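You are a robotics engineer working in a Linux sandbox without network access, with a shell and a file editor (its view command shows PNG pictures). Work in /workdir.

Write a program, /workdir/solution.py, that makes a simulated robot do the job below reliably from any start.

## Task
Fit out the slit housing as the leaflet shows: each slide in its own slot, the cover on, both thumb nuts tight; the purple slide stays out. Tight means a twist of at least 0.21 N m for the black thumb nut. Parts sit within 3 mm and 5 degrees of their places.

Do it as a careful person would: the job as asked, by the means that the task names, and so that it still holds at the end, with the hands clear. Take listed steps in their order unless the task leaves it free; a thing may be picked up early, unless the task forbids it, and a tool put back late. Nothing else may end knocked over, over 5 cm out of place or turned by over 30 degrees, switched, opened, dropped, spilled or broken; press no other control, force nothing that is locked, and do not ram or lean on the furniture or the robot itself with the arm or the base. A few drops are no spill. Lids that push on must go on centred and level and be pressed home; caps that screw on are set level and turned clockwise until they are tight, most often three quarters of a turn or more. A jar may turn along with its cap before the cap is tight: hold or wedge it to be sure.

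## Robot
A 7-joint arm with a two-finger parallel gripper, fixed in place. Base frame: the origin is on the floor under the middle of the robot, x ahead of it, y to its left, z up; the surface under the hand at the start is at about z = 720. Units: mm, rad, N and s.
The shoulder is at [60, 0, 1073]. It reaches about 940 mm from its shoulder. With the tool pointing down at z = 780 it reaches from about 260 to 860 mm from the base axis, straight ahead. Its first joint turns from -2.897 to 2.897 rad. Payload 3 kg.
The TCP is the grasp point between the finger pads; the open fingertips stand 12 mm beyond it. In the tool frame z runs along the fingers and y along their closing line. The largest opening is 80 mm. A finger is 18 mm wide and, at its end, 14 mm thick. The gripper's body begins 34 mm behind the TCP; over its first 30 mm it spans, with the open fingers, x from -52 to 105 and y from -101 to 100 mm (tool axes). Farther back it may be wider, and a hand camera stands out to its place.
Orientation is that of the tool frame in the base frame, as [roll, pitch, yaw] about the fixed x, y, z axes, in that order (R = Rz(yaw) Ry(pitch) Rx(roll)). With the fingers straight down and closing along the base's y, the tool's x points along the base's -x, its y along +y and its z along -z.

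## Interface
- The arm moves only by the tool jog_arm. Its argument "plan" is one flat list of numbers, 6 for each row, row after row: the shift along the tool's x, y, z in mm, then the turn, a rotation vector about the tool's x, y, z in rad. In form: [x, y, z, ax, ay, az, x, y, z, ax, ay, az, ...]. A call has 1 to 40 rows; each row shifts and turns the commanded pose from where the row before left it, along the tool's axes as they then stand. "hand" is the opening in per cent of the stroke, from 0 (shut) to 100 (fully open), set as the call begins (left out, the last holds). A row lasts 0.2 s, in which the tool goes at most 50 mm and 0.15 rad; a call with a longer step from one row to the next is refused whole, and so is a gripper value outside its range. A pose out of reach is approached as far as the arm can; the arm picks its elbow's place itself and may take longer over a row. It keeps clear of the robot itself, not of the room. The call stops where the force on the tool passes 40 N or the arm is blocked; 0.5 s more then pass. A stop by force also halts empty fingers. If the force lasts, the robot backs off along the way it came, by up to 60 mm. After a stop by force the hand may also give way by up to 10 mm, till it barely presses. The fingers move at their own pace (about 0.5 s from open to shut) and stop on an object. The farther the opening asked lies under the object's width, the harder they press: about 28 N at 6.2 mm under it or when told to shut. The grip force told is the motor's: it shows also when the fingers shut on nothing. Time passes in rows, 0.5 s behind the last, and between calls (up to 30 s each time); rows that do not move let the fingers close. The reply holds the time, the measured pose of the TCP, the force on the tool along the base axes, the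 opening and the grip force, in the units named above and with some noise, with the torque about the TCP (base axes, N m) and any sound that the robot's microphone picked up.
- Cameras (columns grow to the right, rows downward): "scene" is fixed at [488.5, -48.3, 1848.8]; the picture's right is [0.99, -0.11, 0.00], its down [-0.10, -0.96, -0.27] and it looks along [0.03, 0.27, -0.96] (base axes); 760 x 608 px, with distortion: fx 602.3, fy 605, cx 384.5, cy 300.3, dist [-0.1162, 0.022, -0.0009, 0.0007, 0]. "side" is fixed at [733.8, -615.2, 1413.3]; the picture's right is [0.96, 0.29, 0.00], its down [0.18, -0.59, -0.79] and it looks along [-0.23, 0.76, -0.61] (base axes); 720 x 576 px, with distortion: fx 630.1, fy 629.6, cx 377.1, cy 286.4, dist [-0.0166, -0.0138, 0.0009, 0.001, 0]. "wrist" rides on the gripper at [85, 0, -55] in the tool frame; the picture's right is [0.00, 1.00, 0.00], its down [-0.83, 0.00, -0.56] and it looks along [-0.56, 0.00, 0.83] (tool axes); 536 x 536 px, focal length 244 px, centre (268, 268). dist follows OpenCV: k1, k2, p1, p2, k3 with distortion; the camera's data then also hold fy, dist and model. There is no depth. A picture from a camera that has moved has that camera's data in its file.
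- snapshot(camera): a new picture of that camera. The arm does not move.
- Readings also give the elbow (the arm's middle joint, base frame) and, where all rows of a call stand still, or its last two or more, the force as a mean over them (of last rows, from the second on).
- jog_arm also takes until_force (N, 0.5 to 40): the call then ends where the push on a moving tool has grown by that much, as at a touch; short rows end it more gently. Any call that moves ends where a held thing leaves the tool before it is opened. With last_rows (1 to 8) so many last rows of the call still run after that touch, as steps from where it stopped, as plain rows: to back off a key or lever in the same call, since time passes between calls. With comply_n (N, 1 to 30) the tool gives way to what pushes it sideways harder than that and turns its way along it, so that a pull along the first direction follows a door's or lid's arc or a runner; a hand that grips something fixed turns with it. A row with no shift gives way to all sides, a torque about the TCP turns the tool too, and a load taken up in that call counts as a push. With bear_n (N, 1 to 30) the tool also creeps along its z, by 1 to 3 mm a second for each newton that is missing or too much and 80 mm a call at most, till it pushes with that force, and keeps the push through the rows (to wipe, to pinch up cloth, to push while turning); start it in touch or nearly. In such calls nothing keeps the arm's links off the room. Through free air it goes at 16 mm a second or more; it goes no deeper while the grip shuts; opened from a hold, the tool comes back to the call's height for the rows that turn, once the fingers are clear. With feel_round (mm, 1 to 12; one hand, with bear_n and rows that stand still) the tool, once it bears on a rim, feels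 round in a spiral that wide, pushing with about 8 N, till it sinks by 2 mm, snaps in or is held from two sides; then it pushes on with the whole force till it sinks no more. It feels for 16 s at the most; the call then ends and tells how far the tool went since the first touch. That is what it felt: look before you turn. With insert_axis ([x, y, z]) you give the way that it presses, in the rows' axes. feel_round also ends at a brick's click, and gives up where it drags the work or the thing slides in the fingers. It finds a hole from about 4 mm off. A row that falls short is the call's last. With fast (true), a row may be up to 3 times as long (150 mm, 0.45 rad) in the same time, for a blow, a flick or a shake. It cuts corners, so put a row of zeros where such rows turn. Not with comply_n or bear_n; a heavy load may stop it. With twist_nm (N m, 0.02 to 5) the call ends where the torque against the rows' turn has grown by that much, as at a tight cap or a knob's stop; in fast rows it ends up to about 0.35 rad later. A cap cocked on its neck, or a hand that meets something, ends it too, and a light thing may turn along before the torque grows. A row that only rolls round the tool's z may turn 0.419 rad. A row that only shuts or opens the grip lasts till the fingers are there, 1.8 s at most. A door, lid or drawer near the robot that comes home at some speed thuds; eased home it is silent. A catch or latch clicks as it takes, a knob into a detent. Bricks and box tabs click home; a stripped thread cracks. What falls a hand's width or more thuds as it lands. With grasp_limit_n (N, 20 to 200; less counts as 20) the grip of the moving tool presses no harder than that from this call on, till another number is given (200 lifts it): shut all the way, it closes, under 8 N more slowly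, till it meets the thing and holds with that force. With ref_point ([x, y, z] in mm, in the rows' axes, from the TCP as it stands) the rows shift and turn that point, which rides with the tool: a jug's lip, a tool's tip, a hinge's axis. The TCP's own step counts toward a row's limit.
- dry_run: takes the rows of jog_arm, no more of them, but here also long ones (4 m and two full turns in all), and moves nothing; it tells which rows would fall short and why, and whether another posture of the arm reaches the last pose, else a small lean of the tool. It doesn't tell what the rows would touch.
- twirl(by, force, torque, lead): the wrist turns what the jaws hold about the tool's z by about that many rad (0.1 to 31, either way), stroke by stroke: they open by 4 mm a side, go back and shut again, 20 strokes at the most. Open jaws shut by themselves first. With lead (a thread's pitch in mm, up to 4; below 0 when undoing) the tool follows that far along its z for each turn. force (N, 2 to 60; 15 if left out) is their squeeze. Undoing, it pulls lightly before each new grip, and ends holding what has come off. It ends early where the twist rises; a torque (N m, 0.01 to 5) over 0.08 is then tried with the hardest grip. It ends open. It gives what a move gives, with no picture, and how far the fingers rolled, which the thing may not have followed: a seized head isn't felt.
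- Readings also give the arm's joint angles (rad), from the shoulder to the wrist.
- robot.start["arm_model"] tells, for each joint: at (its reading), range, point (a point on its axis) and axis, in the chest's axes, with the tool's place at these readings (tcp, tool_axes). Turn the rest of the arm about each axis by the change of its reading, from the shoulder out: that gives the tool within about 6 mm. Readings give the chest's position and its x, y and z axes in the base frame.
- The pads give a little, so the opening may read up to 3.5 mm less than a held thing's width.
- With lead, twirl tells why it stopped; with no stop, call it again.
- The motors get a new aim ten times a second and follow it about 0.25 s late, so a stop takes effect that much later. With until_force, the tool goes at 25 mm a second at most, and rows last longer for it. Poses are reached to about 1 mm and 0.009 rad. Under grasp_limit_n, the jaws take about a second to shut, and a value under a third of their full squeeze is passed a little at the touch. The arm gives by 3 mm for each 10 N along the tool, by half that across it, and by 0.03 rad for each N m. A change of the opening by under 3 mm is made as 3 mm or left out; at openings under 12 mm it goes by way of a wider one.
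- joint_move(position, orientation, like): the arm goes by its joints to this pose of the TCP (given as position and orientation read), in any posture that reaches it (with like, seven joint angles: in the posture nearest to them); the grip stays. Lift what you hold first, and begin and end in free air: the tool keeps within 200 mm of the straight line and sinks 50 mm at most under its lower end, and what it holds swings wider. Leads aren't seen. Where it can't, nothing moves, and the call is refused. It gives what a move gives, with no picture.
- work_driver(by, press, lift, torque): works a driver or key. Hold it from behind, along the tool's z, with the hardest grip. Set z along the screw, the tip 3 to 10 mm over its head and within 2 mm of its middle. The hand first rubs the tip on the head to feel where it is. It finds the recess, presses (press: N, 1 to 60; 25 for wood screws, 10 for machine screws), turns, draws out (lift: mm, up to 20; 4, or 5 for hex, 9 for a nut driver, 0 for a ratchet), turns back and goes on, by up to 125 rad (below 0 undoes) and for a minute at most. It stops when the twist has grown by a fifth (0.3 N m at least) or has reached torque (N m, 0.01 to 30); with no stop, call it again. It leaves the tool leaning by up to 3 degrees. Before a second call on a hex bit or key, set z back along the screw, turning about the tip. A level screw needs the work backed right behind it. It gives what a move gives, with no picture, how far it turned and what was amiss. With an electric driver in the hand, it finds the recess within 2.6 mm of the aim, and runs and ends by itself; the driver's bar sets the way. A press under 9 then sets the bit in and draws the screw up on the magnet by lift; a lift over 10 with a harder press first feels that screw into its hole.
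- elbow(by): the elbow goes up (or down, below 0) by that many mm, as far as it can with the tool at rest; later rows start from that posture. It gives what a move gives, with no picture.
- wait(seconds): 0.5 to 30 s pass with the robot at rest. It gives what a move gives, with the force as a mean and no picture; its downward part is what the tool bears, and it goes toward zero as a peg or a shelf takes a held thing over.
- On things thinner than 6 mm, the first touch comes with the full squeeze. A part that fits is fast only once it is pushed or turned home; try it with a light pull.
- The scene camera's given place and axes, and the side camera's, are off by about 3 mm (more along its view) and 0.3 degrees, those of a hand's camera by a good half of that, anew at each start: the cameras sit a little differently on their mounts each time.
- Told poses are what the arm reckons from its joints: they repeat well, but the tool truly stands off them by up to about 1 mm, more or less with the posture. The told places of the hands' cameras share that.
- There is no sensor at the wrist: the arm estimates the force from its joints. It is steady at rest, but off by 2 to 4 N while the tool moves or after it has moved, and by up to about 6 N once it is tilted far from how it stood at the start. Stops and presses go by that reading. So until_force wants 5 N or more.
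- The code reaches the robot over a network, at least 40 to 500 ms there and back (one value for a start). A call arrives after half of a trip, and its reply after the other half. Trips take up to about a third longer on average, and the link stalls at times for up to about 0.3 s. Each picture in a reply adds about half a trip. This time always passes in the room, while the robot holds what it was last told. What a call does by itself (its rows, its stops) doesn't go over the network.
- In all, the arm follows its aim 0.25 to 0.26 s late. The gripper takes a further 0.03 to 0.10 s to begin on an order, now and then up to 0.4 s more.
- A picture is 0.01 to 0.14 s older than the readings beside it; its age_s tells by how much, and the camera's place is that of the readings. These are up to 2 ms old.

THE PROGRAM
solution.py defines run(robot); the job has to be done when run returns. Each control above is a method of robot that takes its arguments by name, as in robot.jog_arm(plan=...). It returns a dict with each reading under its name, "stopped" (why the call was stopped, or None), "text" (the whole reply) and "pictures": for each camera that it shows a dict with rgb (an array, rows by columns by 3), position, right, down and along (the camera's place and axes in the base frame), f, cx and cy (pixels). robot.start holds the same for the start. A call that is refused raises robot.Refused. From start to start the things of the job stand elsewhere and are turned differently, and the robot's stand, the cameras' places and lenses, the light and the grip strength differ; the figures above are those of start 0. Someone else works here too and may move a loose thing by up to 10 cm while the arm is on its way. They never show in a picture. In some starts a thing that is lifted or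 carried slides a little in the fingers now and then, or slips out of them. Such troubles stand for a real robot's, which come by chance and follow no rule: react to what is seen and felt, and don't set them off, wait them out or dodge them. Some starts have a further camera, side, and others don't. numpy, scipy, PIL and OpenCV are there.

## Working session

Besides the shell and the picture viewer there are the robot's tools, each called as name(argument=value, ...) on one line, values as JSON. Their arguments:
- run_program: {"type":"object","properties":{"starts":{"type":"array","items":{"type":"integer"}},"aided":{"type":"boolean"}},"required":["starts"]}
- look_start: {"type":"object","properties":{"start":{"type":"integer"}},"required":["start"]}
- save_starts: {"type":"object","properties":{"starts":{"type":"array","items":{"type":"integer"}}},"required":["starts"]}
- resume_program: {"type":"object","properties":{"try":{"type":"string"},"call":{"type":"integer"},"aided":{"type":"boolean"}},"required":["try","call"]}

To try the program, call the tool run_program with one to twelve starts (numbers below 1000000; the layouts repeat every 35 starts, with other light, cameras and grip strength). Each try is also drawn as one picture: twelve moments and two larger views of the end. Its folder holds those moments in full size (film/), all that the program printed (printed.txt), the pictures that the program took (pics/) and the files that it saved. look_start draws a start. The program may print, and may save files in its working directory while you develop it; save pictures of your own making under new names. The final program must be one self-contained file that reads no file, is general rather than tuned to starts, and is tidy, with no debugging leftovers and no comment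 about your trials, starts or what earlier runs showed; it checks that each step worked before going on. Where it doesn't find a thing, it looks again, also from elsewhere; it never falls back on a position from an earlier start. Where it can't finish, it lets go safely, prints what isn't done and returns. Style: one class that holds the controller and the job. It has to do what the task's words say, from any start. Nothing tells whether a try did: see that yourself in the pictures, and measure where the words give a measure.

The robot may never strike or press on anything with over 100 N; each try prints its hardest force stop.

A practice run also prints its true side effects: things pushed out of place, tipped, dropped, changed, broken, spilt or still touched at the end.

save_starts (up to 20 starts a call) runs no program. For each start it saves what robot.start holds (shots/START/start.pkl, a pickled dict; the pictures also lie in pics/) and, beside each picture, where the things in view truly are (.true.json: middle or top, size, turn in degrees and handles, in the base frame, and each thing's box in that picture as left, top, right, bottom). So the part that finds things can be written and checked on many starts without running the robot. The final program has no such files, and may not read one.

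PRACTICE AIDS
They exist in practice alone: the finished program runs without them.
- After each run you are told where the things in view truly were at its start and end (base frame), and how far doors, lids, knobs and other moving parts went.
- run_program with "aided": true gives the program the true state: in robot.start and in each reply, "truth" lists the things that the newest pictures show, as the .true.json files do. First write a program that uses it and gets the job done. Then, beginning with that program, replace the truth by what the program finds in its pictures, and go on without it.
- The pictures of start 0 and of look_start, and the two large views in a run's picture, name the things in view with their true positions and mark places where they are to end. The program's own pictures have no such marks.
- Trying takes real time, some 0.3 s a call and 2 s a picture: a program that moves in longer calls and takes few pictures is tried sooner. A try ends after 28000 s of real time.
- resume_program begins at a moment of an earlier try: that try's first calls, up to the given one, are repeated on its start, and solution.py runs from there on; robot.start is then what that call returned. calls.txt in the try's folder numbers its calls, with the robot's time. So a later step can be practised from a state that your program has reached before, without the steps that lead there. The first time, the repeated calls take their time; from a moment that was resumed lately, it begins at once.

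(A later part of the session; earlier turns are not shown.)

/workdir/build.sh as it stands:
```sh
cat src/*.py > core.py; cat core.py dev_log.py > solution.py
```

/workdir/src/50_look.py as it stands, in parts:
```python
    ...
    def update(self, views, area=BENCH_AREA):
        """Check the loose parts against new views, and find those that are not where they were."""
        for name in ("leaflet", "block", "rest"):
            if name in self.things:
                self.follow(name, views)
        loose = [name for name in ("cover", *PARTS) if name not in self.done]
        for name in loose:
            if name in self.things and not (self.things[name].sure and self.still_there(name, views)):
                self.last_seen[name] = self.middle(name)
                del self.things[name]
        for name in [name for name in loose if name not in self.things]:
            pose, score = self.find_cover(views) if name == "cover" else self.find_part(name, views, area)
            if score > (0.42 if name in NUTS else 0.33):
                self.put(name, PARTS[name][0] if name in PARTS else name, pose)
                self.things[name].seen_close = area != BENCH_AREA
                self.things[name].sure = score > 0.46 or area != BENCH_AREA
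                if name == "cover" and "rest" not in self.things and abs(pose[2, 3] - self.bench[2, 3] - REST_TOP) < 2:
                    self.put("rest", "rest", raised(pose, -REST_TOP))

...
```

```bash
cd /workdir && cat src/40_plan.py
```

```text
    # ------------------------------------------------------------ planning

    def grips(self, name, pose, slants=((0, 0),)):
        """The ways to turn the hand to a part that has this pose, the likeliest first.

        At a slant (a skew about the upright and a roll, in degrees) the jaws pinch its corners or square it up.
        """
        kind, found = self.things[name].kind, []
        part, pitches = MODELS[kind], np.arange(0, 360, 5 if len(slants) == 1 else 10) * DEG
        turns = np.array([turn(pitch * Y) @ turn(flip * Z) for pitch in pitches for flip in (0, np.pi)])
        for spin, (handle, axis, cost), (skew, roll) in itertools.product(part.spins, part.handles, np.array(slants) * DEG):
            order = [(axis + 2) % 3, axis, (axis + 1) % 3]
            face = shift(*handle[:3, 3])
            face[:3, :3] = handle[:3, order]
            square = pose @ turn(spin * DEG * Z)
            centre, along = shift(*(square @ face)[:3, 3]), np.cross((square @ face)[:3, 1], Z)
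            if norm(along) < 0.5:
                continue
            at = centre @ turn(skew * Z) @ turn(roll * along / norm(along)) @ invert(centre) @ square
            tools = face @ turns
            for tool in tools[self.in_reach(at @ tools) & ((at @ tools)[:, 2, 2] < -np.cos(56 * DEG))]:
                lean = lean_of(at @ tool)
                poor_sight = (max(0, 55 - abs(place(tool, CAMERA)[2])) / 40 if kind == "cover"
                              else 0.9 * end_on(invert(tool)))
                guess = cost + 0.25 * lean + 0.3 * lean ** 2 + poor_sight + 2 * abs(skew) + 3 * abs(roll)
                found.append(SimpleNamespace(lying=square, at=at, face=face, half=handle[3, order], tool=tool, cost=None,
                                             slant=abs(skew) + abs(roll), guess=guess + self.failures(at @ tool)))
        return sorted(found, key=lambda grip: grip.guess)

    def failures(self, tool):
        """A cost that grows with each time that the hand was at about this pose in vain."""
        return 0.4 * sum(np.less(apart(tool, other), (30, 0.4)).all() for other in self.failed_grips) ** 2

    def settle(self, name, grip, leave_out=()):
        """Find where the pads sit best on the handle, how wide to open, the arm's posture, and what the grip costs."""
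        grip.cost = np.inf
        thing, tool = self.things[name], grip.at @ grip.tool
        closing = tool[:3, 1]
        along = np.cross(closing, Z) / norm(np.cross(closing, Z))
        offsets = np.array([a * along + b * np.cross(along, closing) for a in steps(12, 2) for b in np.arange(-8, 24, 0.75)])
        pads = (PAD @ tool[:3, :3].T + offsets[:, None]) @ (grip.at @ grip.face)[:3, :3]
        touch = np.clip((grip.half - abs(pads)) / 2 + 0.5, 0, 1)[..., ::2].prod(-1)
        enough = 4 * touch.sum(1) > 30
        offsets, touch, area = offsets[enough], touch[enough], 4 * touch[enough].sum(1)
        solids = self.obstacles([name, *leave_out])
        own = carry(grip.at, thing.shape + ([UNDER_LID] if thing.kind == "cover" and grip.half[1] > 20 else []))
        body = box_gaps(carry([tool], HAND), np.concatenate([solids, own]), offsets)[0]
        if body.max() < 2:
            return
        options, shallow = [], (touch @ PAD[:, 2] / touch.sum(1)).clip(0) * (thing.kind in ("cover", "nut"))
        shut = box_gaps(carry([tool], self.fingers(2 * grip.half[1] + 3)), np.concatenate([solids, own]), offsets)[0]
        lying = carry(grip.lying, thing.shape)
        grazing = bool(grip.slant) * sum(box_gaps(carry([raised(tool, 4)], [pad]), lying, offsets)[0] > 0
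                                         for pad in self.fingers(2 * grip.half[1] - 4)[::3])
        for play, extra in ((7, 0), (4.5, 0.15), (2.5, 0.5)):
            opening = 2 * (grip.half[1] + play + 9 * grip.slant)
            tips, itself = [box_gaps(carry([tool], self.fingers(opening)), boxes, offsets)[0] for boxes in (solids, lying)]
            cost = (extra + 40 / area + 0.02 * shallow + 1.5 * grazing + 0.01 * abs(offsets @ along)
                    + 0.5 * np.exp(0.7 - tips) + 0.8 * np.exp((2 - body) / 3))
            cost[(np.min([tips, shut, itself], 0) < 0.7) | (body < 2) | (opening > 79)] = np.inf
            options.append((cost.min(), opening, cost.argmin()))
        cost, grip.opening, best = min(options)
        if cost == np.inf:
            return
        tool, grip.pinch = shift(*offsets[best]) @ tool, np.average(PAD, 0, touch[best])
        rises, loose = np.arange(3, LIFT, 4)[:, None] * Z, self.obstacles([name, "housing", "block", "leaflet", *leave_out])
        if (box_gaps(carry([tool], HAND + self.fingers(grip.opening)), solids, rises).min() < 0.7
                or box_gaps(carry([grip.lying], thing.shape), loose, rises[1:]).min() < -2.5):
            return
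        grip.tool = invert(grip.at) @ tool
        grip.joints, strain = self.posture([raised(tool, LIFT), raised(tool, LIFT / 2), tool], [name])
        grip.cost = grip.guess + cost + strain

    def way_up(self):
        """Poses by which to lift the held part, drawing it in from the bench's edge as low as there is room."""
        x, y, _ = place(invert(self.bench), self.pose[:3, 3])
        wanted = self.bench[:3, :2] @ (np.clip(x, -400, 420) - x, max(0.1, MODELS[self.things[self.held].kind].lane - y))
        ins, ups = np.arange(0, norm(wanted), 8)[:, None] * wanted / norm(wanted), np.arange(12, LIFT + 40, 10)
        solids, offsets = carry([self.pose], HAND + self.fingers(self.width) + self.load()), ins[:, None] + ups[:, None] * Z
        solids = np.concatenate([solids, carry([raised(self.pose, -SAG)], self.load())], 1)
        gaps = box_gaps(solids, self.obstacles(["bench"]), offsets.reshape(-1, 3)).reshape(len(ins), -1)
        way, last, level = [], self.aim, 0
        for offset, column in zip(ins[1:], gaps[1:]):
            pose, height = shift(*offset) @ self.aim, max(level, ups[column < 7].max(initial=2) + 10)
            ends = [raised(pose, height), raised(pose, max(height, LIFT))]
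            if height > ups[-1] or self.posture(ends, seed=self.joints)[0] is None:
                break
            if height > level:
                way += [raised(last, level)] * bool(level) + [raised(last, height)]
            last, level = pose, height
        return way + [raised(last, level)] * bool(level) + [raised(last, LIFT)] * bool(level < LIFT)

    def placing(self, name, in_hand, opening, target, seat, lenient=False):
        """How the hand can leave a part at the target: the height at which it lets go, the posture and the cost."""
        part, tool = MODELS[self.things[name].kind], target @ invert(in_hand)
        if lean_of(tool) > ((part.lean if seat else 56) + 10 * lenient) * DEG:
            return None
        if not seat and self.gaps([target], part.shape, [name, "bench"])[0] < 6:
            return None
        heights, solids = np.arange(0, LIFT, 1.0), self.obstacles([name])
        body, tips = [box_gaps(carry([tool], boxes), solids, heights[:, None] * Z)[0]
                      for boxes in (HAND, self.fingers(opening))]
        for margin in (5, 2.5, 0):
            height = heights[(body < margin) | (tips < 0.5 + seat)].max(initial=-1) + 1
            if height <= (part.fall if seat else 2) + 4 * lenient:
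                break
        else:
            return None
        key = tuple(np.round(raised(tool, height)[:3] * (30, 30, 30, 0.3)).flat)
        if key not in self.postures:
            self.postures[key] = self.posture([raised(tool, LIFT), raised(tool, LIFT / 2), raised(tool, height)], [name])
        joints, strain = self.postures[key]
        if joints is None:
            return None
        return SimpleNamespace(target=target, height=height, joints=joints,
                               cost=strain + 0.015 * height + 0.2 * lean_of(tool) + 0.2 * (5 - margin))

    def best_placing(self, name, in_hand, opening, targets, seat, lenient=False):
        found = [self.placing(name, in_hand, opening, target, seat, lenient) for target in targets]
        return min(filter(None, found), key=lambda placing: placing.cost, default=None)

    def plan(self, name, grips, targets=None, seat=True, leave_out=(), enough=6, most=np.inf):
        """The best of the grips with which the part can be taken and, if there are targets, be left at one."""
        limit = (MODELS[self.things[name].kind].lean if seat else 56) * DEG
        best, count = None, 0
        for grip in grips:
            if count >= enough or grip.guess + 0.4 > most:
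                break
            if targets is not None and min(lean_of(target @ grip.tool) for target in targets) > limit:
                continue
            if grip.cost is None:
                self.settle(name, grip, leave_out)
            cost = grip.cost
            if cost < np.inf and targets is not None:
                placing = self.best_placing(name, invert(grip.tool), grip.opening, targets, seat)
                cost += placing.cost if placing else np.inf
            count += cost < np.inf
            if cost < most:
                best, most = grip, cost
        return best, most if best else np.inf

    def pushing(self, name, way, length):
        """The best set of the shut fingers behind a part, to push it this far in this direction."""
        thing, fingers, solids = self.things[name], self.fingers(0), self.obstacles([name])
        own, outline = carry(thing.pose, thing.shape), place(thing.pose, corners(thing.shape))
        runs, best = np.arange(-np.ptp(outline @ way) / 2 - 44, length + 20, 4)[:, None] * way, None
        leans = [0 * Z] + [angle * DEG * axis for angle in (12, 22, 34, 46) for axis in ring(16)]
        for lean, yaw in itertools.product(leans, range(0, 360, 15)):
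            tool = flat(*outline.mean(0), 0) @ turn(lean) @ turn((yaw_of(self.bench) + yaw * DEG) * Z) @ DOWN @ shift(0, 0, -TIP)
            tool = raised(tool, self.bench[2, 3] - place(tool, corners(fingers))[:, 2].min())
            if not self.in_reach(tool[None])[0] or box_gaps(carry([tool], HAND), solids, [-20 * way]).min() < -20:
                continue
            for side, height in itertools.product((0, 9, -9, 18, -18), (1.2, 5, 12)):
                guess, offsets = norm(lean) + (height + abs(side)) / 30, runs + side * np.cross(way, Z) + height * Z
                if best and best.cost < guess + 0.4:
                    continue
                tips, body = [box_gaps(carry([tool], boxes), own, offsets)[0] for boxes in (fingers, HAND)]
                first, touch = (tips < 4).argmax() - 1, (tips < 0).argmax()
                path, start = offsets[first:touch + int(length / 4)], shift(*offsets[first]) @ tool
                if first < 0 or tips.min() > -2 or body[touch] < 2:
                    continue
                path = np.vstack([path[0] + np.arange(4, LIFT, 8)[:, None] * Z, path[-1] + 30 * Z, path])
                tips, body = [box_gaps(carry([tool], boxes), solids, path).min() for boxes in (fingers, HAND)]
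                if tips > 1 and body > 4:
                    joints, strain = self.posture([raised(start, LIFT), start, shift(*path[-1]) @ tool], [name])
                    cost = guess + strain + 2 / body + self.failures(start)
                    if cost < (best.cost if best else np.inf):
                        best = SimpleNamespace(at=start, tool=np.eye(4), opening=0, joints=joints, cost=cost, way=way,
                                               length=(path[-1] - offsets[first]) @ way)
        return best

    def push_for(self, name, most):
        """A push that brings a part to where it is easier to take, if both together cost no more than this."""
        thing, found = self.things[name], []
        solids, own = self.obstacles([name, "bench"]), carry([thing.pose], thing.shape)
        x, y, _ = place(invert(self.bench), self.middle(name))
        for direction in ring(12):
            way = self.bench[:3, :3] @ direction
            for length in (40, 80, 140, 200):
                gaps = box_gaps(own, solids, np.arange(0, length + 8, 4)[:, None] * way)[0]
                if (gaps.min() < min(2, gaps[0] - 1.5) or y + length * direction[1] < min(y - 1, -40)
                        or abs(x + length * direction[0]) > max(abs(x) + 1, 420)):
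                    break
                grips = self.grips(name, shift(*length * way) @ thing.pose)
                found.append((length / 200 + self.plan(name, grips, enough=2, most=min(most, 3))[1], way, length))
                if found[-1][0] < 1.3:
                    break
        best = None
        for onward, way, length in sorted(found, key=lambda item: item[0])[:8]:
            push = onward + 0.3 < most and self.pushing(name, way, length)
            if push and onward + push.cost < most:
                best, most = push, onward + push.cost
        return best

    def seats(self, name):
        """The poses in which a part is in its place."""
        count = 8 if self.things[name].kind == "nut" else 2
        return [self.things["housing"].pose @ flat(*self.places[name], 2 * np.pi * i / count) for i in range(count)]

    def bare(self, points):
        """Whether the survey saw plain bench at these points."""
        seen = np.zeros(points.shape[:-1], bool)
        for view in self.views:
            pixels = self.project(view, points)
            colour = self.sample(view.rgb, pixels)
            seen |= (self.inside(view, pixels) & (abs(colour - 1).max(-1) < 0.17) & (np.ptp(colour, axis=-1) < 0.08)
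                     & ~hidden(self.eye(view)[:3, 3], points.reshape(-1, 3), view.hand).reshape(seen.shape))
        return seen

    def exposure(self, points):
        """A cost of places from which a dropped part could go over the bench's edge."""
        x, y, _ = place(invert(self.bench), points).T
        return 8 * sum(np.exp(-room / 50) for room in (x - BENCH_AREA[0], BENCH_AREA[1] - x, y - BENCH_AREA[2]))

    def free_spots(self, name):
        """Open places on the bench within easy reach, the best first."""
        points = self.grid(BENCH_AREA, 15, [0]).reshape(-1, 3)
        room = point_gaps(points + 8 * Z, self.obstacles([name, "bench"])).min(1)
        inner, outer = [points[:, None] + radius * np.array(ring(8)) for radius in (36, 80)]
        known = point_gaps(outer, self.obstacles(["bench"])).min(-1) < 15
        reach = norm(points[:, :2] - self.pivots[0, :2])
        brink = (1 + MODELS[self.things[name].kind].outline) * self.exposure(points)
        cost = (brink + abs(reach - 540) / 150 + 60 / np.clip(room, 1, 120) + norm(points - self.things[name].pose[:3, 3]) / 600
                + 0.7 * (~self.bare(outer) & ~known).sum(1) + 100 * ((room < 48) | ~self.bare(inner).all(1)))
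        spots = []
        while len(spots) < 10 and cost.min() < 100:
            spots.append(points[cost.argmin()])
            cost[norm(points - spots[-1]) < 55] = np.inf
        return spots

    def layovers(self, name):
        """Sets of like poses in which a part could be laid down to be taken anew."""
        part = MODELS[self.things[name].kind]
        spots = self.free_spots(name)
        for rest, spot in itertools.product(part.rests[:2], spots):
            spins = np.arange(0, 360, 30 if part.outline else 180) * DEG
            for yaw in [0] if part.outline and rest[2, 2] > 0.9 else np.arange(0, 180 if rest[2, 2] > 0.9 else 360, 30):
                pose = flat(*spot, yaw_of(self.bench) + yaw * DEG) @ shift(*-place(rest, 25 * Z)[:2]) @ rest
                yield [pose @ turn(spin * Z) for spin in spins]

    def layover(self, name, can_reach):
        """The best layover that `can_reach` prices, and from which the part can go on to its seat."""
        found, spare = [], None
        choices = ((*can_reach(targets), targets) for targets in self.layovers(name))
        for choice, cost, targets in itertools.islice((item for item in choices if item[0] is not None), 40):
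            if spare is None and abs(targets[0][2, 2] - self.things[name].pose[2, 2]) > 0.5:
                spare = choice, targets
            grip, onward = self.plan(name, self.grips(name, targets[0]), self.seats(name), enough=2)
            if grip is not None:
                onward += self.exposure(place(targets[0], 30 * Z))
                found.append((cost + onward, choice, targets))
                if onward < 2.2 or len(found) == 8:
                    break
        return min(found, key=lambda item: item[0])[1:] if found else spare
```

```bash
cd /workdir && sed -i 's/if score > (0.42 if name in NUTS else 0.33):/if score > (0.48 if name in NUTS else 0.33):/' src/50_look.py && sh build.sh && python3 -c "import solution"
```

```text
(no output)
```

run_program(starts=[47,57,58,59,60,61,62,63,64,65,67,68])

```text
start 47: the program ran to its end; ended at 1315 s after 597 calls; force stops 0; side effects: none; picture: runs/041_start47/film.png
truly, at the start (base frame, mm): yellow attenuator slide middle [420.0, -193.0, 728.0], turned -159.0 degrees; green nickel filter slide middle [718.0, 168.0, 725.0], turned -100.0 degrees; red divergence slit slide middle [621.0, 201.0, 725.0], turned -42.0 degrees; blue beam mask slide middle [550.0, 294.0, 725.0], turned 152.0 degrees; white scatter slit slide middle [624.0, 113.0, 725.0], turned -162.0 degrees; brass foil cassette middle [402.0, -143.0, 749.0], turned -12.0 degrees; brass foil cassette middle [397.0, 164.0, 749.0], turned 154.0 degrees; slotted cover middle [531.0, -555.0, 737.0], turned 0.0 degrees; black thumb nut middle [491.0, -374.0, 733.0], turned -117.0 degrees; black thumb nut middle [489.0, -479.0, 733.0], turned -96.0 degrees; leaflet middle [677.0, -185.0, 853.0], turned -89.0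 degrees; purple pinhole slide middle [495.0, 141.0, 759.0], turned -90.0 degrees; slide block middle [495.0, 125.0, 736.0], turned -90.0 degrees
truly, at the end (base frame, mm): yellow attenuator slide middle [494.0, -132.0, 766.0], turned 90.0 degrees; green nickel filter slide middle [495.0, -156.0, 766.0], turned 90.0 degrees; red divergence slit slide middle [494.0, -180.0, 766.0], turned 90.0 degrees; blue beam mask slide middle [495.0, -204.0, 766.0], turned 90.0 degrees; white scatter slit slide middle [495.0, -228.0, 766.0], turned 90.0 degrees; brass foil cassette middle [495.0, -261.0, 766.0], turned 90.0 degrees; brass foil cassette middle [495.0, -99.0, 766.0], turned 91.0 degrees; slotted cover middle [495.0, -181.0, 773.0], turned 90.0 degrees; black thumb nut middle [495.0, -52.0, 789.0], turned -38.0 degrees; black thumb nut middle [495.0, -308.0, 789.0], turned -122.0 degrees; leaflet middle [677.0, -185.0, 853.0], turned -89.0 degrees; purple pinhole slide middle [495.0, 141.0, 759.0], turned -90.0 degrees; slide block middle [495.0, 125.0, 736.0], turned -90.0 degrees
The slit housing is fitted out.

start 57: the program ran to its end; ended at 1459 s after 612 calls; force stops 2, the hardest at 108 N; side effects: none; picture: runs/041_start57/film.png
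truly, at the start (base frame, mm): yellow attenuator slide middle [482.0, 46.0, 727.0], turned 0.0 degrees; green nickel filter slide middle [607.0, 31.0, 728.0], turned -174.0 degrees; red divergence slit slide middle [647.0, 324.0, 725.0], turned -67.0 degrees; blue beam mask slide middle [443.0, 6.0, 725.0], turned 152.0 degrees; white scatter slit slide middle [463.0, 245.0, 725.0], turned 64.0 degrees; brass foil cassette middle [678.0, 160.0, 749.0], turned 166.0 degrees; brass foil cassette middle [457.0, 136.0, 749.0], turned -34.0 degrees; slotted cover middle [605.0, -439.0, 737.0], turned 15.0 degrees; black thumb nut middle [479.0, -129.0, 733.0], turned 74.0 degrees; black thumb nut middle [434.0, -236.0, 733.0], turned 35.0 degrees; purple pinhole slide middle [545.0, 241.0, 759.0], turned -90.0 degrees; slide block middle [545.0, 225.0, 736.0], turned -90.0 degrees
truly, at the end (base frame, mm): yellow attenuator slide middle [545.0, -32.0, 766.0], turned 90.0 degrees; green nickel filter slide middle [544.0, -56.0, 766.0], turned 90.0 degrees; red divergence slit slide middle [545.0, -80.0, 766.0], turned 90.0 degrees; blue beam mask slide middle [545.0, -104.0, 766.0], turned 90.0 degrees; white scatter slit slide middle [545.0, -128.0, 766.0], turned 90.0 degrees; brass foil cassette middle [546.0, 0.0, 766.0], turned -90.0 degrees; brass foil cassette middle [545.0, -161.0, 766.0], turned -90.0 degrees; slotted cover middle [545.0, -81.0, 773.0], turned 90.0 degrees; black thumb nut middle [545.0, 48.0, 789.0], turned 96.0 degrees; black thumb nut middle [545.0, -208.0, 789.0], turned 26.0 degrees; leaflet middle [739.0, -110.0, 853.0], turned -90.0 degrees; purple pinhole slide middle [545.0, 241.0, 759.0], turned -90.0 degrees; slide block middle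 [545.0, 225.0, 736.0], turned -90.0 degrees
The slit housing is fitted out.

start 58: the program ran to its end; ended at 1245 s after 577 calls; force stops 0; side effects: none; picture: runs/041_start58/film.png
truly, at the start (base frame, mm): yellow attenuator slide middle [328.0, 652.0, 725.0], turned -159.0 degrees; green nickel filter slide middle [206.0, 603.0, 748.0], turned -62.0 degrees; red divergence slit slide middle [287.0, 361.0, 725.0], turned 149.0 degrees; blue beam mask slide middle [423.0, 223.0, 725.0], turned 55.0 degrees; white scatter slit slide middle [268.0, 407.0, 725.0], turned 148.0 degrees; brass foil cassette middle [334.0, 545.0, 749.0], turned -13.0 degrees; brass foil cassette middle [164.0, 485.0, 749.0], turned 180.0 degrees; slotted cover middle [773.0, 150.0, 737.0], turned 45.0 degrees; black thumb nut middle [554.0, 134.0, 733.0], turned 168.0 degrees; black thumb nut middle [863.0, 112.0, 733.0], turned 177.0 degrees; purple pinhole slide middle [250.0, 520.0, 759.0], turned -45.0 degrees; slide block middle [262.0, 509.0, 736.0], turned -45.0 degrees; leaflet middle [609.0, 409.0, 853.0], turned -41.0 degrees
truly, at the end (base frame, mm): yellow attenuator slide middle [443.0, 327.0, 766.0], turned -45.0 degrees; green nickel filter slide middle [460.0, 311.0, 766.0], turned 135.0 degrees; red divergence slit slide middle [477.0, 294.0, 766.0], turned 135.0 degrees; blue beam mask slide middle [494.0, 277.0, 766.0], turned 135.0 degrees; white scatter slit slide middle [511.0, 259.0, 766.0], turned 135.0 degrees; brass foil cassette middle [535.0, 236.0, 766.0], turned 135.0 degrees; brass foil cassette middle [420.0, 352.0, 766.0], turned 135.0 degrees; slotted cover middle [478.0, 293.0, 773.0], turned 135.0 degrees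; black thumb nut middle [387.0, 384.0, 789.0], turned -81.0 degrees; black thumb nut middle [568.0, 203.0, 789.0], turned -46.0 degrees; leaflet middle [609.0, 409.0, 853.0], turned -41.0 degrees; purple pinhole slide middle [250.0, 520.0, 759.0], turned -45.0 degrees; slide block middle [262.0, 509.0, 736.0], turned -45.0 degrees; cover rest middle [773.0, 150.0, 727.0], turned -45.0 degrees
The slit housing is fitted out.

start 59: the program ran to its end; ended at 1756 s after 745 calls; force stops 0; side effects: none; picture: runs/041_start59/film.png
truly, at the start (base frame, mm): yellow attenuator slide middle [694.0, 311.0, 730.0], turned -137.0 degrees; green nickel filter slide middle [279.0, 525.0, 725.0], turned 71.0 degrees; red divergence slit slide middle [551.0, 567.0, 725.0], turned 95.0 degrees; blue beam mask slide middle [594.0, 404.0, 727.0], turned -135.0 degrees; white scatter slit slide middle [378.0, 408.0, 725.0], turned 106.0 degrees; brass foil cassette middle [323.0, 627.0, 749.0], turned -8.0 degrees; brass foil cassette middle [460.0, 335.0, 749.0], turned 46.0 degrees; slotted cover middle [915.0, 116.0, 737.0], turned 29.0 degrees; black thumb nut middle [702.0, 132.0, 733.0], turned 128.0 degrees; black thumb nut middle [594.0, 218.0, 733.0], turned 96.0 degrees; purple pinhole slide middle [392.0, 520.0, 759.0], turned -45.0 degrees; slide block middle [403.0, 509.0, 736.0], turned -45.0 degrees
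truly, at the end (base frame, mm): yellow attenuator slide middle [585.0, 327.0, 766.0], turned -45.0 degrees; green nickel filter slide middle [602.0, 310.0, 766.0], turned -45.0 degrees; red divergence slit slide middle [619.0, 293.0, 766.0], turned 135.0 degrees; blue beam mask slide middle [636.0, 277.0, 766.0], turned 135.0 degrees; white scatter slit slide middle [653.0, 260.0, 766.0], turned 135.0 degrees; brass foil cassette middle [562.0, 351.0, 766.0], turned -45.0 degrees; brass foil cassette middle [676.0, 236.0, 766.0], turned 135.0 degrees; slotted cover middle [619.0, 294.0, 773.0], turned 135.0 degrees; black thumb nut middle [709.0, 203.0, 789.0], turned 176.0 degrees; black thumb nut middle [528.0, 384.0, 789.0], turned 78.0 degrees; leaflet middle [777.0, 409.0, 853.0], turned -45.0 degrees; purple pinhole slide middle [392.0, 520.0, 759.0], turned -45.0 degrees; slide block middle [403.0, 509.0, 736.0], turned -45.0 degrees; cover rest middle [915.0, 116.0, 727.0], turned -61.0 degrees
Setback: the cover slipped out of the fingers.
Setback: the second nut slipped out of the fingers.
The slit housing is fitted out.

start 60: the program ran to its end; ended at 1459 s after 670 calls; force stops 0; side effects: none; picture: runs/041_start60/film.png
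truly, at the start (base frame, mm): yellow attenuator slide middle [233.0, 410.0, 725.0], turned -127.0 degrees; green nickel filter slide middle [454.0, 591.0, 725.0], turned -25.0 degrees; red divergence slit slide middle [366.0, 529.0, 725.0], turned 134.0 degrees; blue beam mask slide middle [343.0, 359.0, 728.0], turned -45.0 degrees; white scatter slit slide middle [145.0, 497.0, 725.0], turned -61.0 degrees; brass foil cassette middle [429.0, 471.0, 749.0], turned 147.0 degrees; brass foil cassette middle [188.0, 454.0, 749.0], turned -14.0 degrees; slotted cover middle [813.0, 85.0, 737.0], turned 58.0 degrees; black thumb nut middle [480.0, 188.0, 733.0], turned 74.0 degrees; black thumb nut middle [585.0, 102.0, 733.0], turned 111.0 degrees; purple pinhole slide middle [286.0, 485.0, 759.0], turned -45.0 degrees; slide block middle [297.0, 474.0, 736.0], turned -45.0 degrees
truly, at the end (base frame, mm): yellow attenuator slide middle [479.0, 291.0, 766.0], turned -45.0 degrees; green nickel filter slide middle [496.0, 275.0, 766.0], turned 135.0 degrees; red divergence slit slide middle [513.0, 258.0, 766.0], turned 135.0 degrees; blue beam mask slide middle [530.0, 241.0, 766.0], turned 135.0 degrees; white scatter slit slide middle [546.0, 224.0, 766.0], turned 135.0 degrees; brass foil cassette middle [571.0, 201.0, 766.0], turned 135.0 degrees; brass foil cassette middle [455.0, 316.0, 766.0], turned -45.0 degrees; slotted cover middle [512.0, 258.0, 773.0], turned 135.0 degrees; black thumb nut middle [422.0, 349.0, 789.0], turned 112.0 degrees; black thumb nut middle [603.0, 168.0, 789.0], turned -166.0 degrees; leaflet middle [667.0, 355.0, 853.0], turned -42.0 degrees; purple pinhole slide middle [286.0, 485.0, 759.0], turned -45.0 degrees; slide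 block middle [297.0, 474.0, 736.0], turned -45.0 degrees; cover rest middle [815.0, 84.0, 727.0], turned -32.0 degrees
Setback: the second cassette slipped out of the fingers.
Setback: the green slipped out of the fingers.
The slit housing is fitted out.

start 61: the program ran to its end; ended at 1386 s after 585 calls; force stops 0; side effects: none; picture: runs/041_start61/film.png
truly, at the start (base frame, mm): yellow attenuator slide middle [204.0, 531.0, 725.0], turned 152.0 degrees; green nickel filter slide middle [334.0, 375.0, 725.0], turned -59.0 degrees; red divergence slit slide middle [496.0, 195.0, 725.0], turned 94.0 degrees; blue beam mask slide middle [339.0, 674.0, 725.0], turned -24.0 degrees; white scatter slit slide middle [541.0, 207.0, 727.0], turned 47.0 degrees; brass foil cassette middle [415.0, 612.0, 749.0], turned -158.0 degrees; brass foil cassette middle [283.0, 430.0, 749.0], turned 140.0 degrees; slotted cover middle [796.0, 85.0, 737.0], turned 56.0 degrees; black thumb nut middle [698.0, 133.0, 733.0], turned 164.0 degrees; black thumb nut middle [540.0, 386.0, 733.0], turned 58.0 degrees; leaflet middle [706.0, 409.0, 853.0], turned -45.0 degrees; purple pinhole slide middle [321.0, 520.0, 759.0], turned -45.0 degrees; slide block middle [332.0, 509.0, 736.0], turned -45.0 degrees
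truly, at the end (base frame, mm): yellow attenuator slide middle [514.0, 327.0, 766.0], turned -45.0 degrees; green nickel filter slide middle [531.0, 311.0, 766.0], turned -45.0 degrees; red divergence slit slide middle [548.0, 294.0, 766.0], turned 135.0 degrees; blue beam mask slide middle [565.0, 277.0, 766.0], turned 135.0 degrees; white scatter slit slide middle [582.0, 260.0, 766.0], turned 135.0 degrees; brass foil cassette middle [491.0, 352.0, 766.0], turned 135.0 degrees; brass foil cassette middle [605.0, 236.0, 766.0], turned 135.0 degrees; slotted cover middle [547.0, 294.0, 773.0], turned 135.0 degrees; black thumb nut middle [638.0, 203.0, 789.0], turned -162.0 degrees; black thumb nut middle [457.0, 384.0, 789.0], turned 143.0 degrees; leaflet middle [706.0, 409.0, 853.0], turned -45.0 degrees; purple pinhole slide middle [321.0, 520.0, 759.0], turned -45.0 degrees; slide block middle [332.0, 509.0, 736.0], turned -45.0 degrees; cover rest middle [797.0, 85.0, 727.0], turned -34.0 degrees
The slit housing is fitted out.

start 62: the program ran to its end; ended at 1646 s after 677 calls; force stops 0; side effects: none; picture: runs/041_start62/film.png
truly, at the start (base frame, mm): yellow attenuator slide middle [401.0, 365.0, 725.0], turned 165.0 degrees; green nickel filter slide middle [273.0, 514.0, 725.0], turned -94.0 degrees; red divergence slit slide middle [414.0, 588.0, 725.0], turned 166.0 degrees; blue beam mask slide middle [535.0, 475.0, 727.0], turned -140.0 degrees; white scatter slit slide middle [593.0, 403.0, 729.0], turned 45.0 degrees; brass foil cassette middle [435.0, 660.0, 749.0], turned 88.0 degrees; brass foil cassette middle [339.0, 691.0, 749.0], turned 113.0 degrees; slotted cover middle [811.0, 189.0, 737.0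], turned 50.0 degrees; black thumb nut middle [863.0, 36.0, 733.0], turned -136.0 degrees; black thumb nut middle [557.0, 256.0, 733.0], turned 91.0 degrees; cover rest middle [811.0, 189.0, 727.0], turned -40.0 degrees
truly, at the end (base frame, mm): yellow attenuator slide middle [514.0, 398.0, 766.0], turned -45.0 degrees; green nickel filter slide middle [531.0, 381.0, 766.0], turned 135.0 degrees; red divergence slit slide middle [548.0, 364.0, 766.0], turned 135.0 degrees; blue beam mask slide middle [565.0, 347.0, 766.0], turned 135.0 degrees; white scatter slit slide middle [582.0, 330.0, 766.0], turned -45.0 degrees; brass foil cassette middle [605.0, 307.0, 766.0], turned 135.0 degrees; brass foil cassette middle [491.0, 422.0, 766.0], turned -45.0 degrees; slotted cover middle [548.0, 365.0, 773.0], turned 135.0 degrees; black thumb nut middle [638.0, 274.0, 789.0], turned -116.0 degrees; black thumb nut middle [457.0, 455.0, 789.0], turned 128.0 degrees; leaflet middle [706.0, 480.0, 853.0], turned -45.0 degrees; purple pinhole slide middle [321.0, 591.0, 759.0], turned -45.0 degrees; slide block middle [332.0, 580.0, 736.0], turned -45.0 degrees; cover rest middle [810.0, 189.0, 727.0], turned -40.0 degrees
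The slit housing is fitted out.

start 63: the program ran to its end; ended at 1344 s after 625 calls; force stops 0; side effects: none; picture: runs/041_start63/film.png
truly, at the start (base frame, mm): yellow attenuator slide middle [468.0, 708.0, 725.0], turned -49.0 degrees; green nickel filter slide middle [337.0, 758.0, 725.0], turned 40.0 degrees; red divergence slit slide middle [149.0, 553.0, 725.0], turned 103.0 degrees; blue beam mask slide middle [398.0, 627.0, 725.0], turned -139.0 degrees; white scatter slit slide middle [372.0, 298.0, 725.0], turned 11.0 degrees; brass foil cassette middle [362.0, 389.0, 749.0], turned -130.0 degrees; brass foil cassette middle [292.0, 409.0, 749.0], turned 155.0 degrees; slotted cover middle [795.0, 200.0, 737.0], turned 44.0 degrees; black thumb nut middle [632.0, 208.0, 733.0], turned -57.0 degrees; black thumb nut middle [559.0, 198.0, 733.0], turned 86.0 degrees; purple pinhole slide middle [250.0, 591.0, 759.0], turned -45.0 degrees; slide block middle [262.0, 580.0, 736.0], turned -45.0 degrees
truly, at the end (base frame, mm): yellow attenuator slide middle [444.0, 398.0, 766.0], turned -45.0 degrees; green nickel filter slide middle [461.0, 381.0, 766.0], turned 135.0 degrees; red divergence slit slide middle [478.0, 364.0, 766.0], turned 135.0 degrees; blue beam mask slide middle [495.0, 347.0, 766.0], turned 135.0 degrees; white scatter slit slide middle [511.0, 330.0, 766.0], turned 135.0 degrees; brass foil cassette middle [534.0, 307.0, 766.0], turned 135.0 degrees; brass foil cassette middle [420.0, 422.0, 766.0], turned 135.0 degrees; slotted cover middle [478.0, 364.0, 773.0], turned 135.0 degrees; black thumb nut middle [568.0, 274.0, 789.0], turned 24.0 degrees; black thumb nut middle [387.0, 455.0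, 789.0], turned 85.0 degrees; leaflet middle [648.0, 449.0, 853.0], turned -43.0 degrees; purple pinhole slide middle [250.0, 591.0, 759.0], turned -45.0 degrees; slide block middle [262.0, 580.0, 736.0], turned -45.0 degrees
The slit housing is fitted out.

start 64: the program ran to its end; ended at 1497 s after 624 calls; force stops 0; side effects: none; picture: runs/041_start64/film.png
truly, at the start (base frame, mm): yellow attenuator slide middle [352.0, 259.0, 725.0], turned -116.0 degrees; green nickel filter slide middle [285.0, 355.0, 725.0], turned 93.0 degrees; red divergence slit slide middle [97.0, 533.0, 725.0], turned -20.0 degrees; blue beam mask slide middle [376.0, 684.0, 725.0], turned -68.0 degrees; white scatter slit slide middle [218.0, 703.0, 725.0], turned -123.0 degrees; brass foil cassette middle [306.0, 721.0, 749.0], turned 15.0 degrees; brass foil cassette middle [350.0, 520.0, 749.0], turned -110.0 degrees; slotted cover middle [753.0, 113.0, 737.0], turned 27.0 degrees; black thumb nut middle [481.0, 205.0, 733.0], turned -127.0 degrees; black thumb nut middle [495.0, 137.0, 733.0], turned -105.0 degrees; leaflet middle [603.0, 412.0, 853.0], turned -48.0 degrees; purple pinhole slide middle [215.0, 556.0, 759.0], turned -45.0 degrees; slide block middle [226.0, 545.0, 736.0], turned -45.0 degrees
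truly, at the end (base frame, mm): yellow attenuator slide middle [408.0, 363.0, 766.0], turned 135.0 degrees; green nickel filter slide middle [424.0, 346.0, 766.0], turned -45.0 degrees; red divergence slit slide middle [442.0, 329.0, 766.0], turned 135.0 degrees; blue beam mask slide middle [459.0, 313.0, 766.0], turned 135.0 degrees; white scatter slit slide middle [476.0, 295.0, 766.0], turned 135.0 degrees; brass foil cassette middle [385.0, 387.0, 766.0], turned -45.0 degrees; brass foil cassette middle [500.0, 272.0, 766.0], turned 135.0 degrees; slotted cover middle [442.0, 330.0, 773.0], turned 135.0 degrees; black thumb nut middle [351.0, 419.0, 789.0], turned 173.0 degrees; black thumb nut middle [532.0, 238.0, 789.0], turned -102.0 degrees; leaflet middle [603.0, 412.0, 853.0], turned -48.0 degrees; purple pinhole slide middle [215.0, 556.0, 759.0], turned -45.0 degrees; slide block middle [226.0, 545.0, 736.0], turned -45.0 degrees
The slit housing is fitted out.

start 65: the program ran to its end; ended at 1865 s after 817 calls; force stops 0; side effects: none; picture: runs/041_start65/film.png
truly, at the start (base frame, mm): yellow attenuator slide middle [428.0, -582.0, 727.0], turned 143.0 degrees; green nickel filter slide middle [628.0, -415.0, 725.0], turned 108.0 degrees; red divergence slit slide middle [358.0, -389.0, 725.0], turned 23.0 degrees; blue beam mask slide middle [549.0, -241.0, 725.0], turned -132.0 degrees; white scatter slit slide middle [733.0, -519.0, 725.0], turned 18.0 degrees; brass foil cassette middle [468.0, -317.0, 749.0], turned 94.0 degrees; brass foil cassette middle [679.0, -210.0, 749.0], turned -72.0 degrees; slotted cover middle [149.0, -812.0, 737.0], turned -38.0 degrees; black thumb nut middle [203.0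, -573.0, 733.0], turned 24.0 degrees; black thumb nut middle [269.0, -701.0, 733.0], turned 52.0 degrees; purple pinhole slide middle [591.0, -321.0, 759.0], turned -135.0 degrees; slide block middle [580.0, -332.0, 736.0], turned -135.0 degrees
truly, at the end (base frame, mm): yellow attenuator slide middle [397.0, -514.0, 766.0], turned 45.0 degrees; green nickel filter slide middle [381.0, -531.0, 766.0], turned 45.0 degrees; red divergence slit slide middle [364.0, -548.0, 766.0], turned 45.0 degrees; blue beam mask slide middle [348.0, -565.0, 766.0], turned 45.0 degrees; white scatter slit slide middle [330.0, -583.0, 766.0], turned 45.0 degrees; brass foil cassette middle [307.0, -606.0, 766.0], turned 45.0 degrees; brass foil cassette middle [421.0, -490.0, 766.0], turned -135.0 degrees; slotted cover middle [364.0, -549.0, 773.0], turned 45.0 degrees; black thumb nut middle [455.0, -458.0, 789.0], turned -76.0 degrees; black thumb nut middle [274.0, -639.0, 789.0], turned -170.0 degrees; leaflet middle [480.0, -706.0, 853.0], turned -135.0 degrees; purple pinhole slide middle [591.0, -321.0, 760.0], turned -135.0 degrees; slide block middle [580.0, -332.0, 736.0], turned -135.0 degrees; cover rest middle [149.0, -812.0, 727.0], turned -128.0 degrees
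Setback: the white is not where it was.
Setback: the white is not where it was.
Setback: the hand met something on its way down to the white.
Setback: the white is not where it was.
The slit housing is fitted out.

start 67: the program ran to its end; ended at 1380 s after 615 calls; force stops 0; side effects: none; picture: runs/041_start67/film.png
truly, at the start (base frame, mm): yellow attenuator slide middle [256.0, 324.0, 726.0], turned -82.0 degrees; green nickel filter slide middle [375.0, 520.0, 725.0], turned 141.0 degrees; red divergence slit slide middle [413.0, 590.0, 725.0], turned -11.0 degrees; blue beam mask slide middle [379.0, 675.0, 725.0], turned -50.0 degrees; white scatter slit slide middle [220.0, 366.0, 725.0], turned 124.0 degrees; brass foil cassette middle [159.0, 422.0, 749.0], turned 112.0 degrees; brass foil cassette middle [392.0, 202.0, 749.0], turned 14.0 degrees; slotted cover middle [725.0, 96.0, 737.0], turned 41.0 degrees; black thumb nut middle [579.0, 95.0, 733.0], turned -145.0 degrees; black thumb nut middle [481.0, 303.0, 733.0], turned -152.0 degrees; purple pinhole slide middle [215.0, 485.0, 759.0], turned -45.0 degrees; slide block middle [226.0, 474.0, 736.0], turned -45.0 degrees
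truly, at the end (base frame, mm): yellow attenuator slide middle [408.0, 292.0, 766.0], turned 135.0 degrees; green nickel filter slide middle [425.0, 275.0, 766.0], turned 135.0 degrees; red divergence slit slide middle [442.0, 258.0, 766.0], turned 135.0 degrees; blue beam mask slide middle [459.0, 241.0, 766.0], turned 135.0 degrees; white scatter slit slide middle [476.0, 225.0, 766.0], turned 135.0 degrees; brass foil cassette middle [385.0, 315.0, 766.0], turned -45.0 degrees; brass foil cassette middle [500.0, 201.0, 766.0], turned -45.0 degrees; slotted cover middle [442.0, 258.0, 773.0], turned 135.0 degrees; black thumb nut middle [532.0, 168.0, 789.0], turned -25.0 degrees; black thumb nut middle [351.0, 349.0, 789.0], turned -161.0 degrees; leaflet middle [600.0, 374.0, 853.0], turned -45.0 degrees; purple pinhole slide middle [215.0, 485.0, 759.0], turned -45.0 degrees; slide block middle [226.0, 474.0, 736.0], turned -45.0 degrees; cover rest middle [725.0, 95.0, 727.0], turned -49.0 degrees
The slit housing is fitted out.

start 68: the program ran to its end; ended at 1581 s after 751 calls; force stops 0; side effects: none; picture: runs/041_start68/film.png
truly, at the start (base frame, mm): yellow attenuator slide middle [418.0, 367.0, 725.0], turned -5.0 degrees; green nickel filter slide middle [252.0, 696.0, 725.0], turned -139.0 degrees; red divergence slit slide middle [304.0, 474.0, 725.0], turned -6.0 degrees; blue beam mask slide middle [225.0, 588.0, 725.0], turned 14.0 degrees; white scatter slit slide middle [373.0, 799.0, 725.0], turned 155.0 degrees; brass foil cassette middle [430.0, 606.0, 749.0], turned -130.0 degrees; brass foil cassette middle [563.0, 693.0, 749.0], turned -73.0 degrees; slotted cover middle [837.0, 133.0, 737.0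], turned 44.0 degrees; black thumb nut middle [513.0, 300.0, 733.0], turned 18.0 degrees; black thumb nut middle [606.0, 219.0, 733.0], turned 144.0 degrees; purple pinhole slide middle [321.0, 591.0, 759.0], turned -45.0 degrees; slide block middle [332.0, 580.0, 736.0], turned -45.0 degrees; leaflet middle [699.0, 450.0, 853.0], turned -46.0 degrees
truly, at the end (base frame, mm): yellow attenuator slide middle [514.0, 398.0, 766.0], turned -45.0 degrees; green nickel filter slide middle [531.0, 382.0, 766.0], turned -45.0 degrees; red divergence slit slide middle [548.0, 365.0, 766.0], turned 135.0 degrees; blue beam mask slide middle [565.0, 347.0, 766.0], turned -45.0 degrees; white scatter slit slide middle [582.0, 330.0, 766.0], turned 135.0 degrees; brass foil cassette middle [491.0, 422.0, 766.0], turned -45.0 degrees; brass foil cassette middle [606.0, 307.0, 766.0], turned 135.0 degrees; slotted cover middle [547.0, 364.0, 773.0], turned 135.0 degrees; black thumb nut middle [457.0, 455.0, 789.0], turned 57.0 degrees; black thumb nut middle [638.0, 274.0, 789.0], turned 135.0 degrees; leaflet middle [699.0, 450.0, 853.0], turned -46.0 degrees; purple pinhole slide middle [321.0, 591.0, 759.0], turned -45.0 degrees; slide block middle [332.0, 580.0, 736.0], turned -45.0 degrees
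Setback: the blue slipped out of the fingers.
Setback: the blue slipped out of the fingers.
Setback: the hand met something on its way down to the blue.
Setback: the blue slipped out of the fingers.
The slit housing is fitted out.
```

```bash
cd /workdir && python3 s.py 041 | sed -E 's/ t[0-9]+s?//g; s/:w[0-9]+//g'; grep -n -B12 -A8 "passed\|40 N" runs/041_start57/dev.txt | cut -c1-170
```

```text
041_start47 leaflet(7.3,84.7,-0.0)1 fcas> scas> yellL52>f greeL2v greeL53>f redL2v redL53>f blueL48>f whitL7v whitL43>f cove> fnut> R R snut> R R END 10 cpu 78s clock 1315s
041_start57 fcas> scas> yellL10v yellL28>e greeL4v greeL28 greeL28>e redL33>e blueL43 blueL48 blueL48>f whitL22v whitL38>f cove> fnut>f r R R snut> R R END 10 cpu 69s clock 1458s
041_start58 leaflet(18.8,78.1,-0.0)4 fcas> scas> yellL38>f greeL1>f redL38>e blueL2v blueL48>f whitL2v whitL38>f coveL25>fx fnut> R R snutL5>f R R END 10 cpu 60s clock 1245s
041_start59 fcas> scas> yellL24>f SITS0.25/0.28,None@146 yellL40>f greeL7v greeL43>f redL7v redL53 redL53>f bluev blueL48>f whitL2v whitL38>f coveL25>f [439 cover SLIP] coveL15>f SITS0.53/0.53,0.9@498 fnut> R R snut [599 second nut SLIP] find:snut=0.23@611 snutL20>f R R END 10 cpu 94s clock 1756s
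041_start60 leaflet(44.6,81.0,-0.0)3 fcas> scas [83 second cassette SLIP] scasL5>f yellL38>f greeL2 [198 green SLIP] greeL48>fxx redL27v redL53>f blueL6v blueL28>e whitL38>f cove> fnut> r R R snut> R R END 10 cpu 86s clock 1459s
041_start61 fcas> scas> yellL43>f greeL2v greeL48>f redL7v redL53>f blueL48>f whitL2v whitL38>f cove> fnut> R r r snut> R R END 10 cpu 87s clock 1385s
041_start62 find:scas=0.42@33 fcas> scas> yellL43>f greeL28>e [239 SHOVED red (-239.3,52.7,24.0) [-0.9  0.5] 44 lea] slow26s redL1v redL33>e blueL4v blueL38>f whitL8v whitL38>f cove> SITS0.51/0.51,0.5@480 fnut>[the arm has no room for] r R snutL5>f R r R END 10 cpu 144s clock 1646s
041_start63 leaflet(63.5,83.7,-0.0)2 fcas> scas> yellL8S8v yellL48>f greeL12v greeL28>ex redL33>e blueL38>f whitL2v whitL38>f coveL25>f fnut> R R snut> r r R END 10 cpu 71s clock 1344s
041_start64 leaflet(50.8,75.8,-0.0)-3 fcas> scas> yellL43>f greeL7v greeL28>e redL3v redL53>f blueL3v blueL38>f whitL2v whitL38>f cove> SITS0.51/0.51,1.1@433 fnut> R r R snut> R R END 10 cpu 95s clock 1496s
041_start65 fcas> scas> yellL5S12v? yellL28>e greeL2v greeL28>e redL2v redL53>f blueL17v blueL38>f [372 white is not where it was] [391 white is not where it was] [410 SHOVED whit (-282.7,259.5,28.1) [-0.5 -0.9] 84 l] [418 SHOVED whit (-230.6,250.9,17.6) [-0.9 -0.5] 148 ] [431 hand met something on its way down to white] [473 white is not where it was] [499 SHOVED whit (-278.1,260.7,30.7) [-0.9 -0.5] 144 ] [532 SHOVED whit (-299.5,256.9,21.8) [ 0. -1.] 84 lea] whitL43>f coveL30>f fnut> R r snut> R R END 10 cpu 640s clock 1864s
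041_start67 fcas> scas> yellL28>f greeL28>e redL27v redL48>f blueL2v blueL28>e whitL33>fxx cove> fnutL5>f r r R r R snut> R R END 10 cpu 78s clock 1380s
041_start68 leaflet(44.8,70.5,-0.0)-1 fcas> scasL24S48v scas> yellL7v yellL43>f greeL28>e redL2v redL48>f blueL2 [309 blue SLIP] blueL34>e [337 thud] [337 blue SLIP] blueL13 [362 hand met something on its way down to blue] blueL12 [417 blue SLIP] blueL38>f [473 SHOVED whit (-434.0,195.3,29.2) [ 0. -1.] 84 lea] [485 SHOVED whit (-460.4,188.7,29.2) [ 0.9 -0.5] 84 l] whitL43>f cove> fnut> R R snut> R R END 10 cpu 417s clock 1581s
27-[58]   caught True (-0.6,-0.1,-0.1|0.0,0.3,-0.3)
28-[68]   housing 0.81/0.81 (0.1,0.5,0.7|-0.0,-0.0,0.0)
29-[68]  SITS fcas 0.72/0.72 -0.4
30-[68] PICK scas (-216.5,-88.0,47.2) w12 o26 lean0 cost0.2 slant0
31-[72]  confirm scas 0.81/0.82 moved 0.9 [ 0.2  0.8 -0. ]
32-[85]   grip 0.56/0.79 (-0.4,0.0,-0.1|0.0,-0.1,-0.0) 
33-[85] INSERT scas lean0 cam+0.0 h0 cost0.0
34-[90]   housing 0.80/0.80 (-0.3,0.6,0.4|0.0,0.0,-0.1)
35-[90]   grip 0.60/0.84 (0.0,0.1,0.0|0.0,0.1,0.0) 
36-[92]   caught True (-0.5,0.2,-0.4|0.0,0.1,0.2)
37-[93]   grip 0.49/0.78 (0.5,-0.1,0.2|0.1,-0.0,-0.1) 
38-[93]   caught True (-0.3,-0.4,-0.6|0.0,0.0,0.2)
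39:[94]   stop put_down install r 1: the force on the tool passed its limit at 40 N (the rea 782.5 0.01
40-[102]   housing 0.79/0.79 (0.1,0.5,0.5|0.0,-0.0,-0.0)
41-[102]  SITS scas 0.74/0.74 0.1
42-[102]  layover yell (-300.0,80.2,1.5) 3s
43-[102] PICK yell (-108.1,-64.7,21.5) w24 o38 lean10 cost1.7 slant0
44-[106]  confirm yell 0.69/0.69 moved 1.2 [ 1.  -0.1  0. ]
45-[112]   stop feel reach_down r 8: touch 740.7 -0.04
46-[116]   grip 0.52/0.75 (0.0,0.1,-0.3|-0.1,-0.0,-0.1) 
47-[121]   grip 0.53/0.76 (0.5,0.2,0.4|0.1,-0.0,-0.1) 
--
129-[400]   stop feel insert r 21: touch 782.4 -0.01
130-[400]   caught True (0.6,-0.1,7.6|0.0,0.0,0.0)
131-[401]   grip 0.53/0.67 (0.0,0.2,-0.7|-0.5,0.1,-0.2) 
132-[401]   caught True (0.5,0.1,8.3|0.5,0.2,0.2)
133-[412]   housing 0.60/0.60 (-0.4,0.7,0.2|-0.0,0.0,-0.0)
134-[412]  SITS cove 0.60/0.60 1.1
135-[412] PICK fnut (48.8,-68.2,19.2) w27 o41 lean0 cost0.3 slant0
136-[416]  confirm fnut 0.74/0.74 moved 0.6 [0.6 0.1 0. ]
137-[434]   grip 0.44/0.77 (-0.5,0.0,-0.4|0.0,-0.0,-0.0) 
138-[434] INSERT fnut lean1 cam+0.0 h0 cost0.0
139-[437]   housing 0.42/0.42 (0.0,0.4,0.1|-0.0,0.0,-0.0)
140-[437]   grip 0.45/0.76 (0.4,0.1,0.3|-0.0,0.0,-0.0) 
141:[443]   stop feel insert r 10: the force on the tool passed its limit at 108 N (the r 800.9 0.05
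142-[444]   stop new insert r 2: it sank and bears again, or is held from two sides 801.1 0.03
143-[444]   sinks True [-0.9, -0.1, 0.2] [2.6, -0.1, 1.1]
144-[444]   caught True (-0.4,1.1,7.3|-0.3,-0.9,1.2)
145-[445]   grip 0.45/0.78 (-0.6,-0.1,-0.7|0.0,-0.0,-0.0) 
146-[445]   caught True (0.3,1.0,8.1|-0.3,-1.0,1.2)
147-[454]   housing 0.67/0.67 (-0.9,0.6,0.1|-0.0,-0.0,0.1)
148-[454]  SITS fnut 0.27/0.75 7.1
149-[458]   housing 0.59/0.59 (-0.0,-0.8,-0.1|0.0,0.0,-0.0)
```

```bash
cd /workdir && sed -n '436,446p' runs/041_start57/calls.txt | cut -c1-420; sed -n '92,97p' runs/041_start57/calls.txt | cut -c1-420; grep -H "passed its limit" runs/0[23-4]*/dev.txt | sed 's/the force on the tool passed its limit at//; s/runs.//; s/.dev.txt//' | cut -c1-120
```

```text
436 754.2 s joint_move
437 754.5 s snapshot
438 756.4 s jog_arm
439 758.0 s jog_arm
440 759.0 s jog_arm
441 760.2 s jog_arm
442 761.2 s jog_arm
443 764.0 s jog_arm
444 768.7 s jog_arm
445 769.0 s snapshot
446 770.8 s jog_arm
92 172.6 s jog_arm
93 172.9 s snapshot
94 174.3 s jog_arm
95 176.7 s jog_arm
96 177.9 s joint_move
97 179.1 s joint_move
026_start4:[257]   stop pick pick r 1:  40 N (the rea 742.7 0.12
028_start21:[478]   twirl 24.3 18.867 7 798.2 41.9  40 N (the readings are from after the stop); the commanded pose is n
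033_start29:[666]   twirl 21.4 0.0 0 800.2 27.8  40 N (the readings are from after the stop); the commanded pose is now 
036_start31:[602]   twirl 22.5 0.0 0 800.0 27.0  40 N (the readings are from after the stop); the commanded pose is now 
040_start47:[390]   stop feel insert r 1:  40 N (the rea 833.1 -0.01
040_start47:[510]   stop feel insert r 2:  40 N (the rea 833.5 0.05
040_start47:[1437]   stop feel insert r 1:  40 N (the rea 833.5 0.08
040_start49:[704]   stop feel insert r 7:  40 N (the rea 808.8 -0.14
040_start55:[62]   stop put_down install r 1:  40 N (the rea 782.6 0.01
040_start56:[463]   stop feel insert r 12:  40 N (the re 799.4 0.03
041_start57:[94]   stop put_down install r 1:  40 N (the rea 782.5 0.01
041_start57:[443]   stop feel insert r 10:  108 N (the r 800.9 0.05
```

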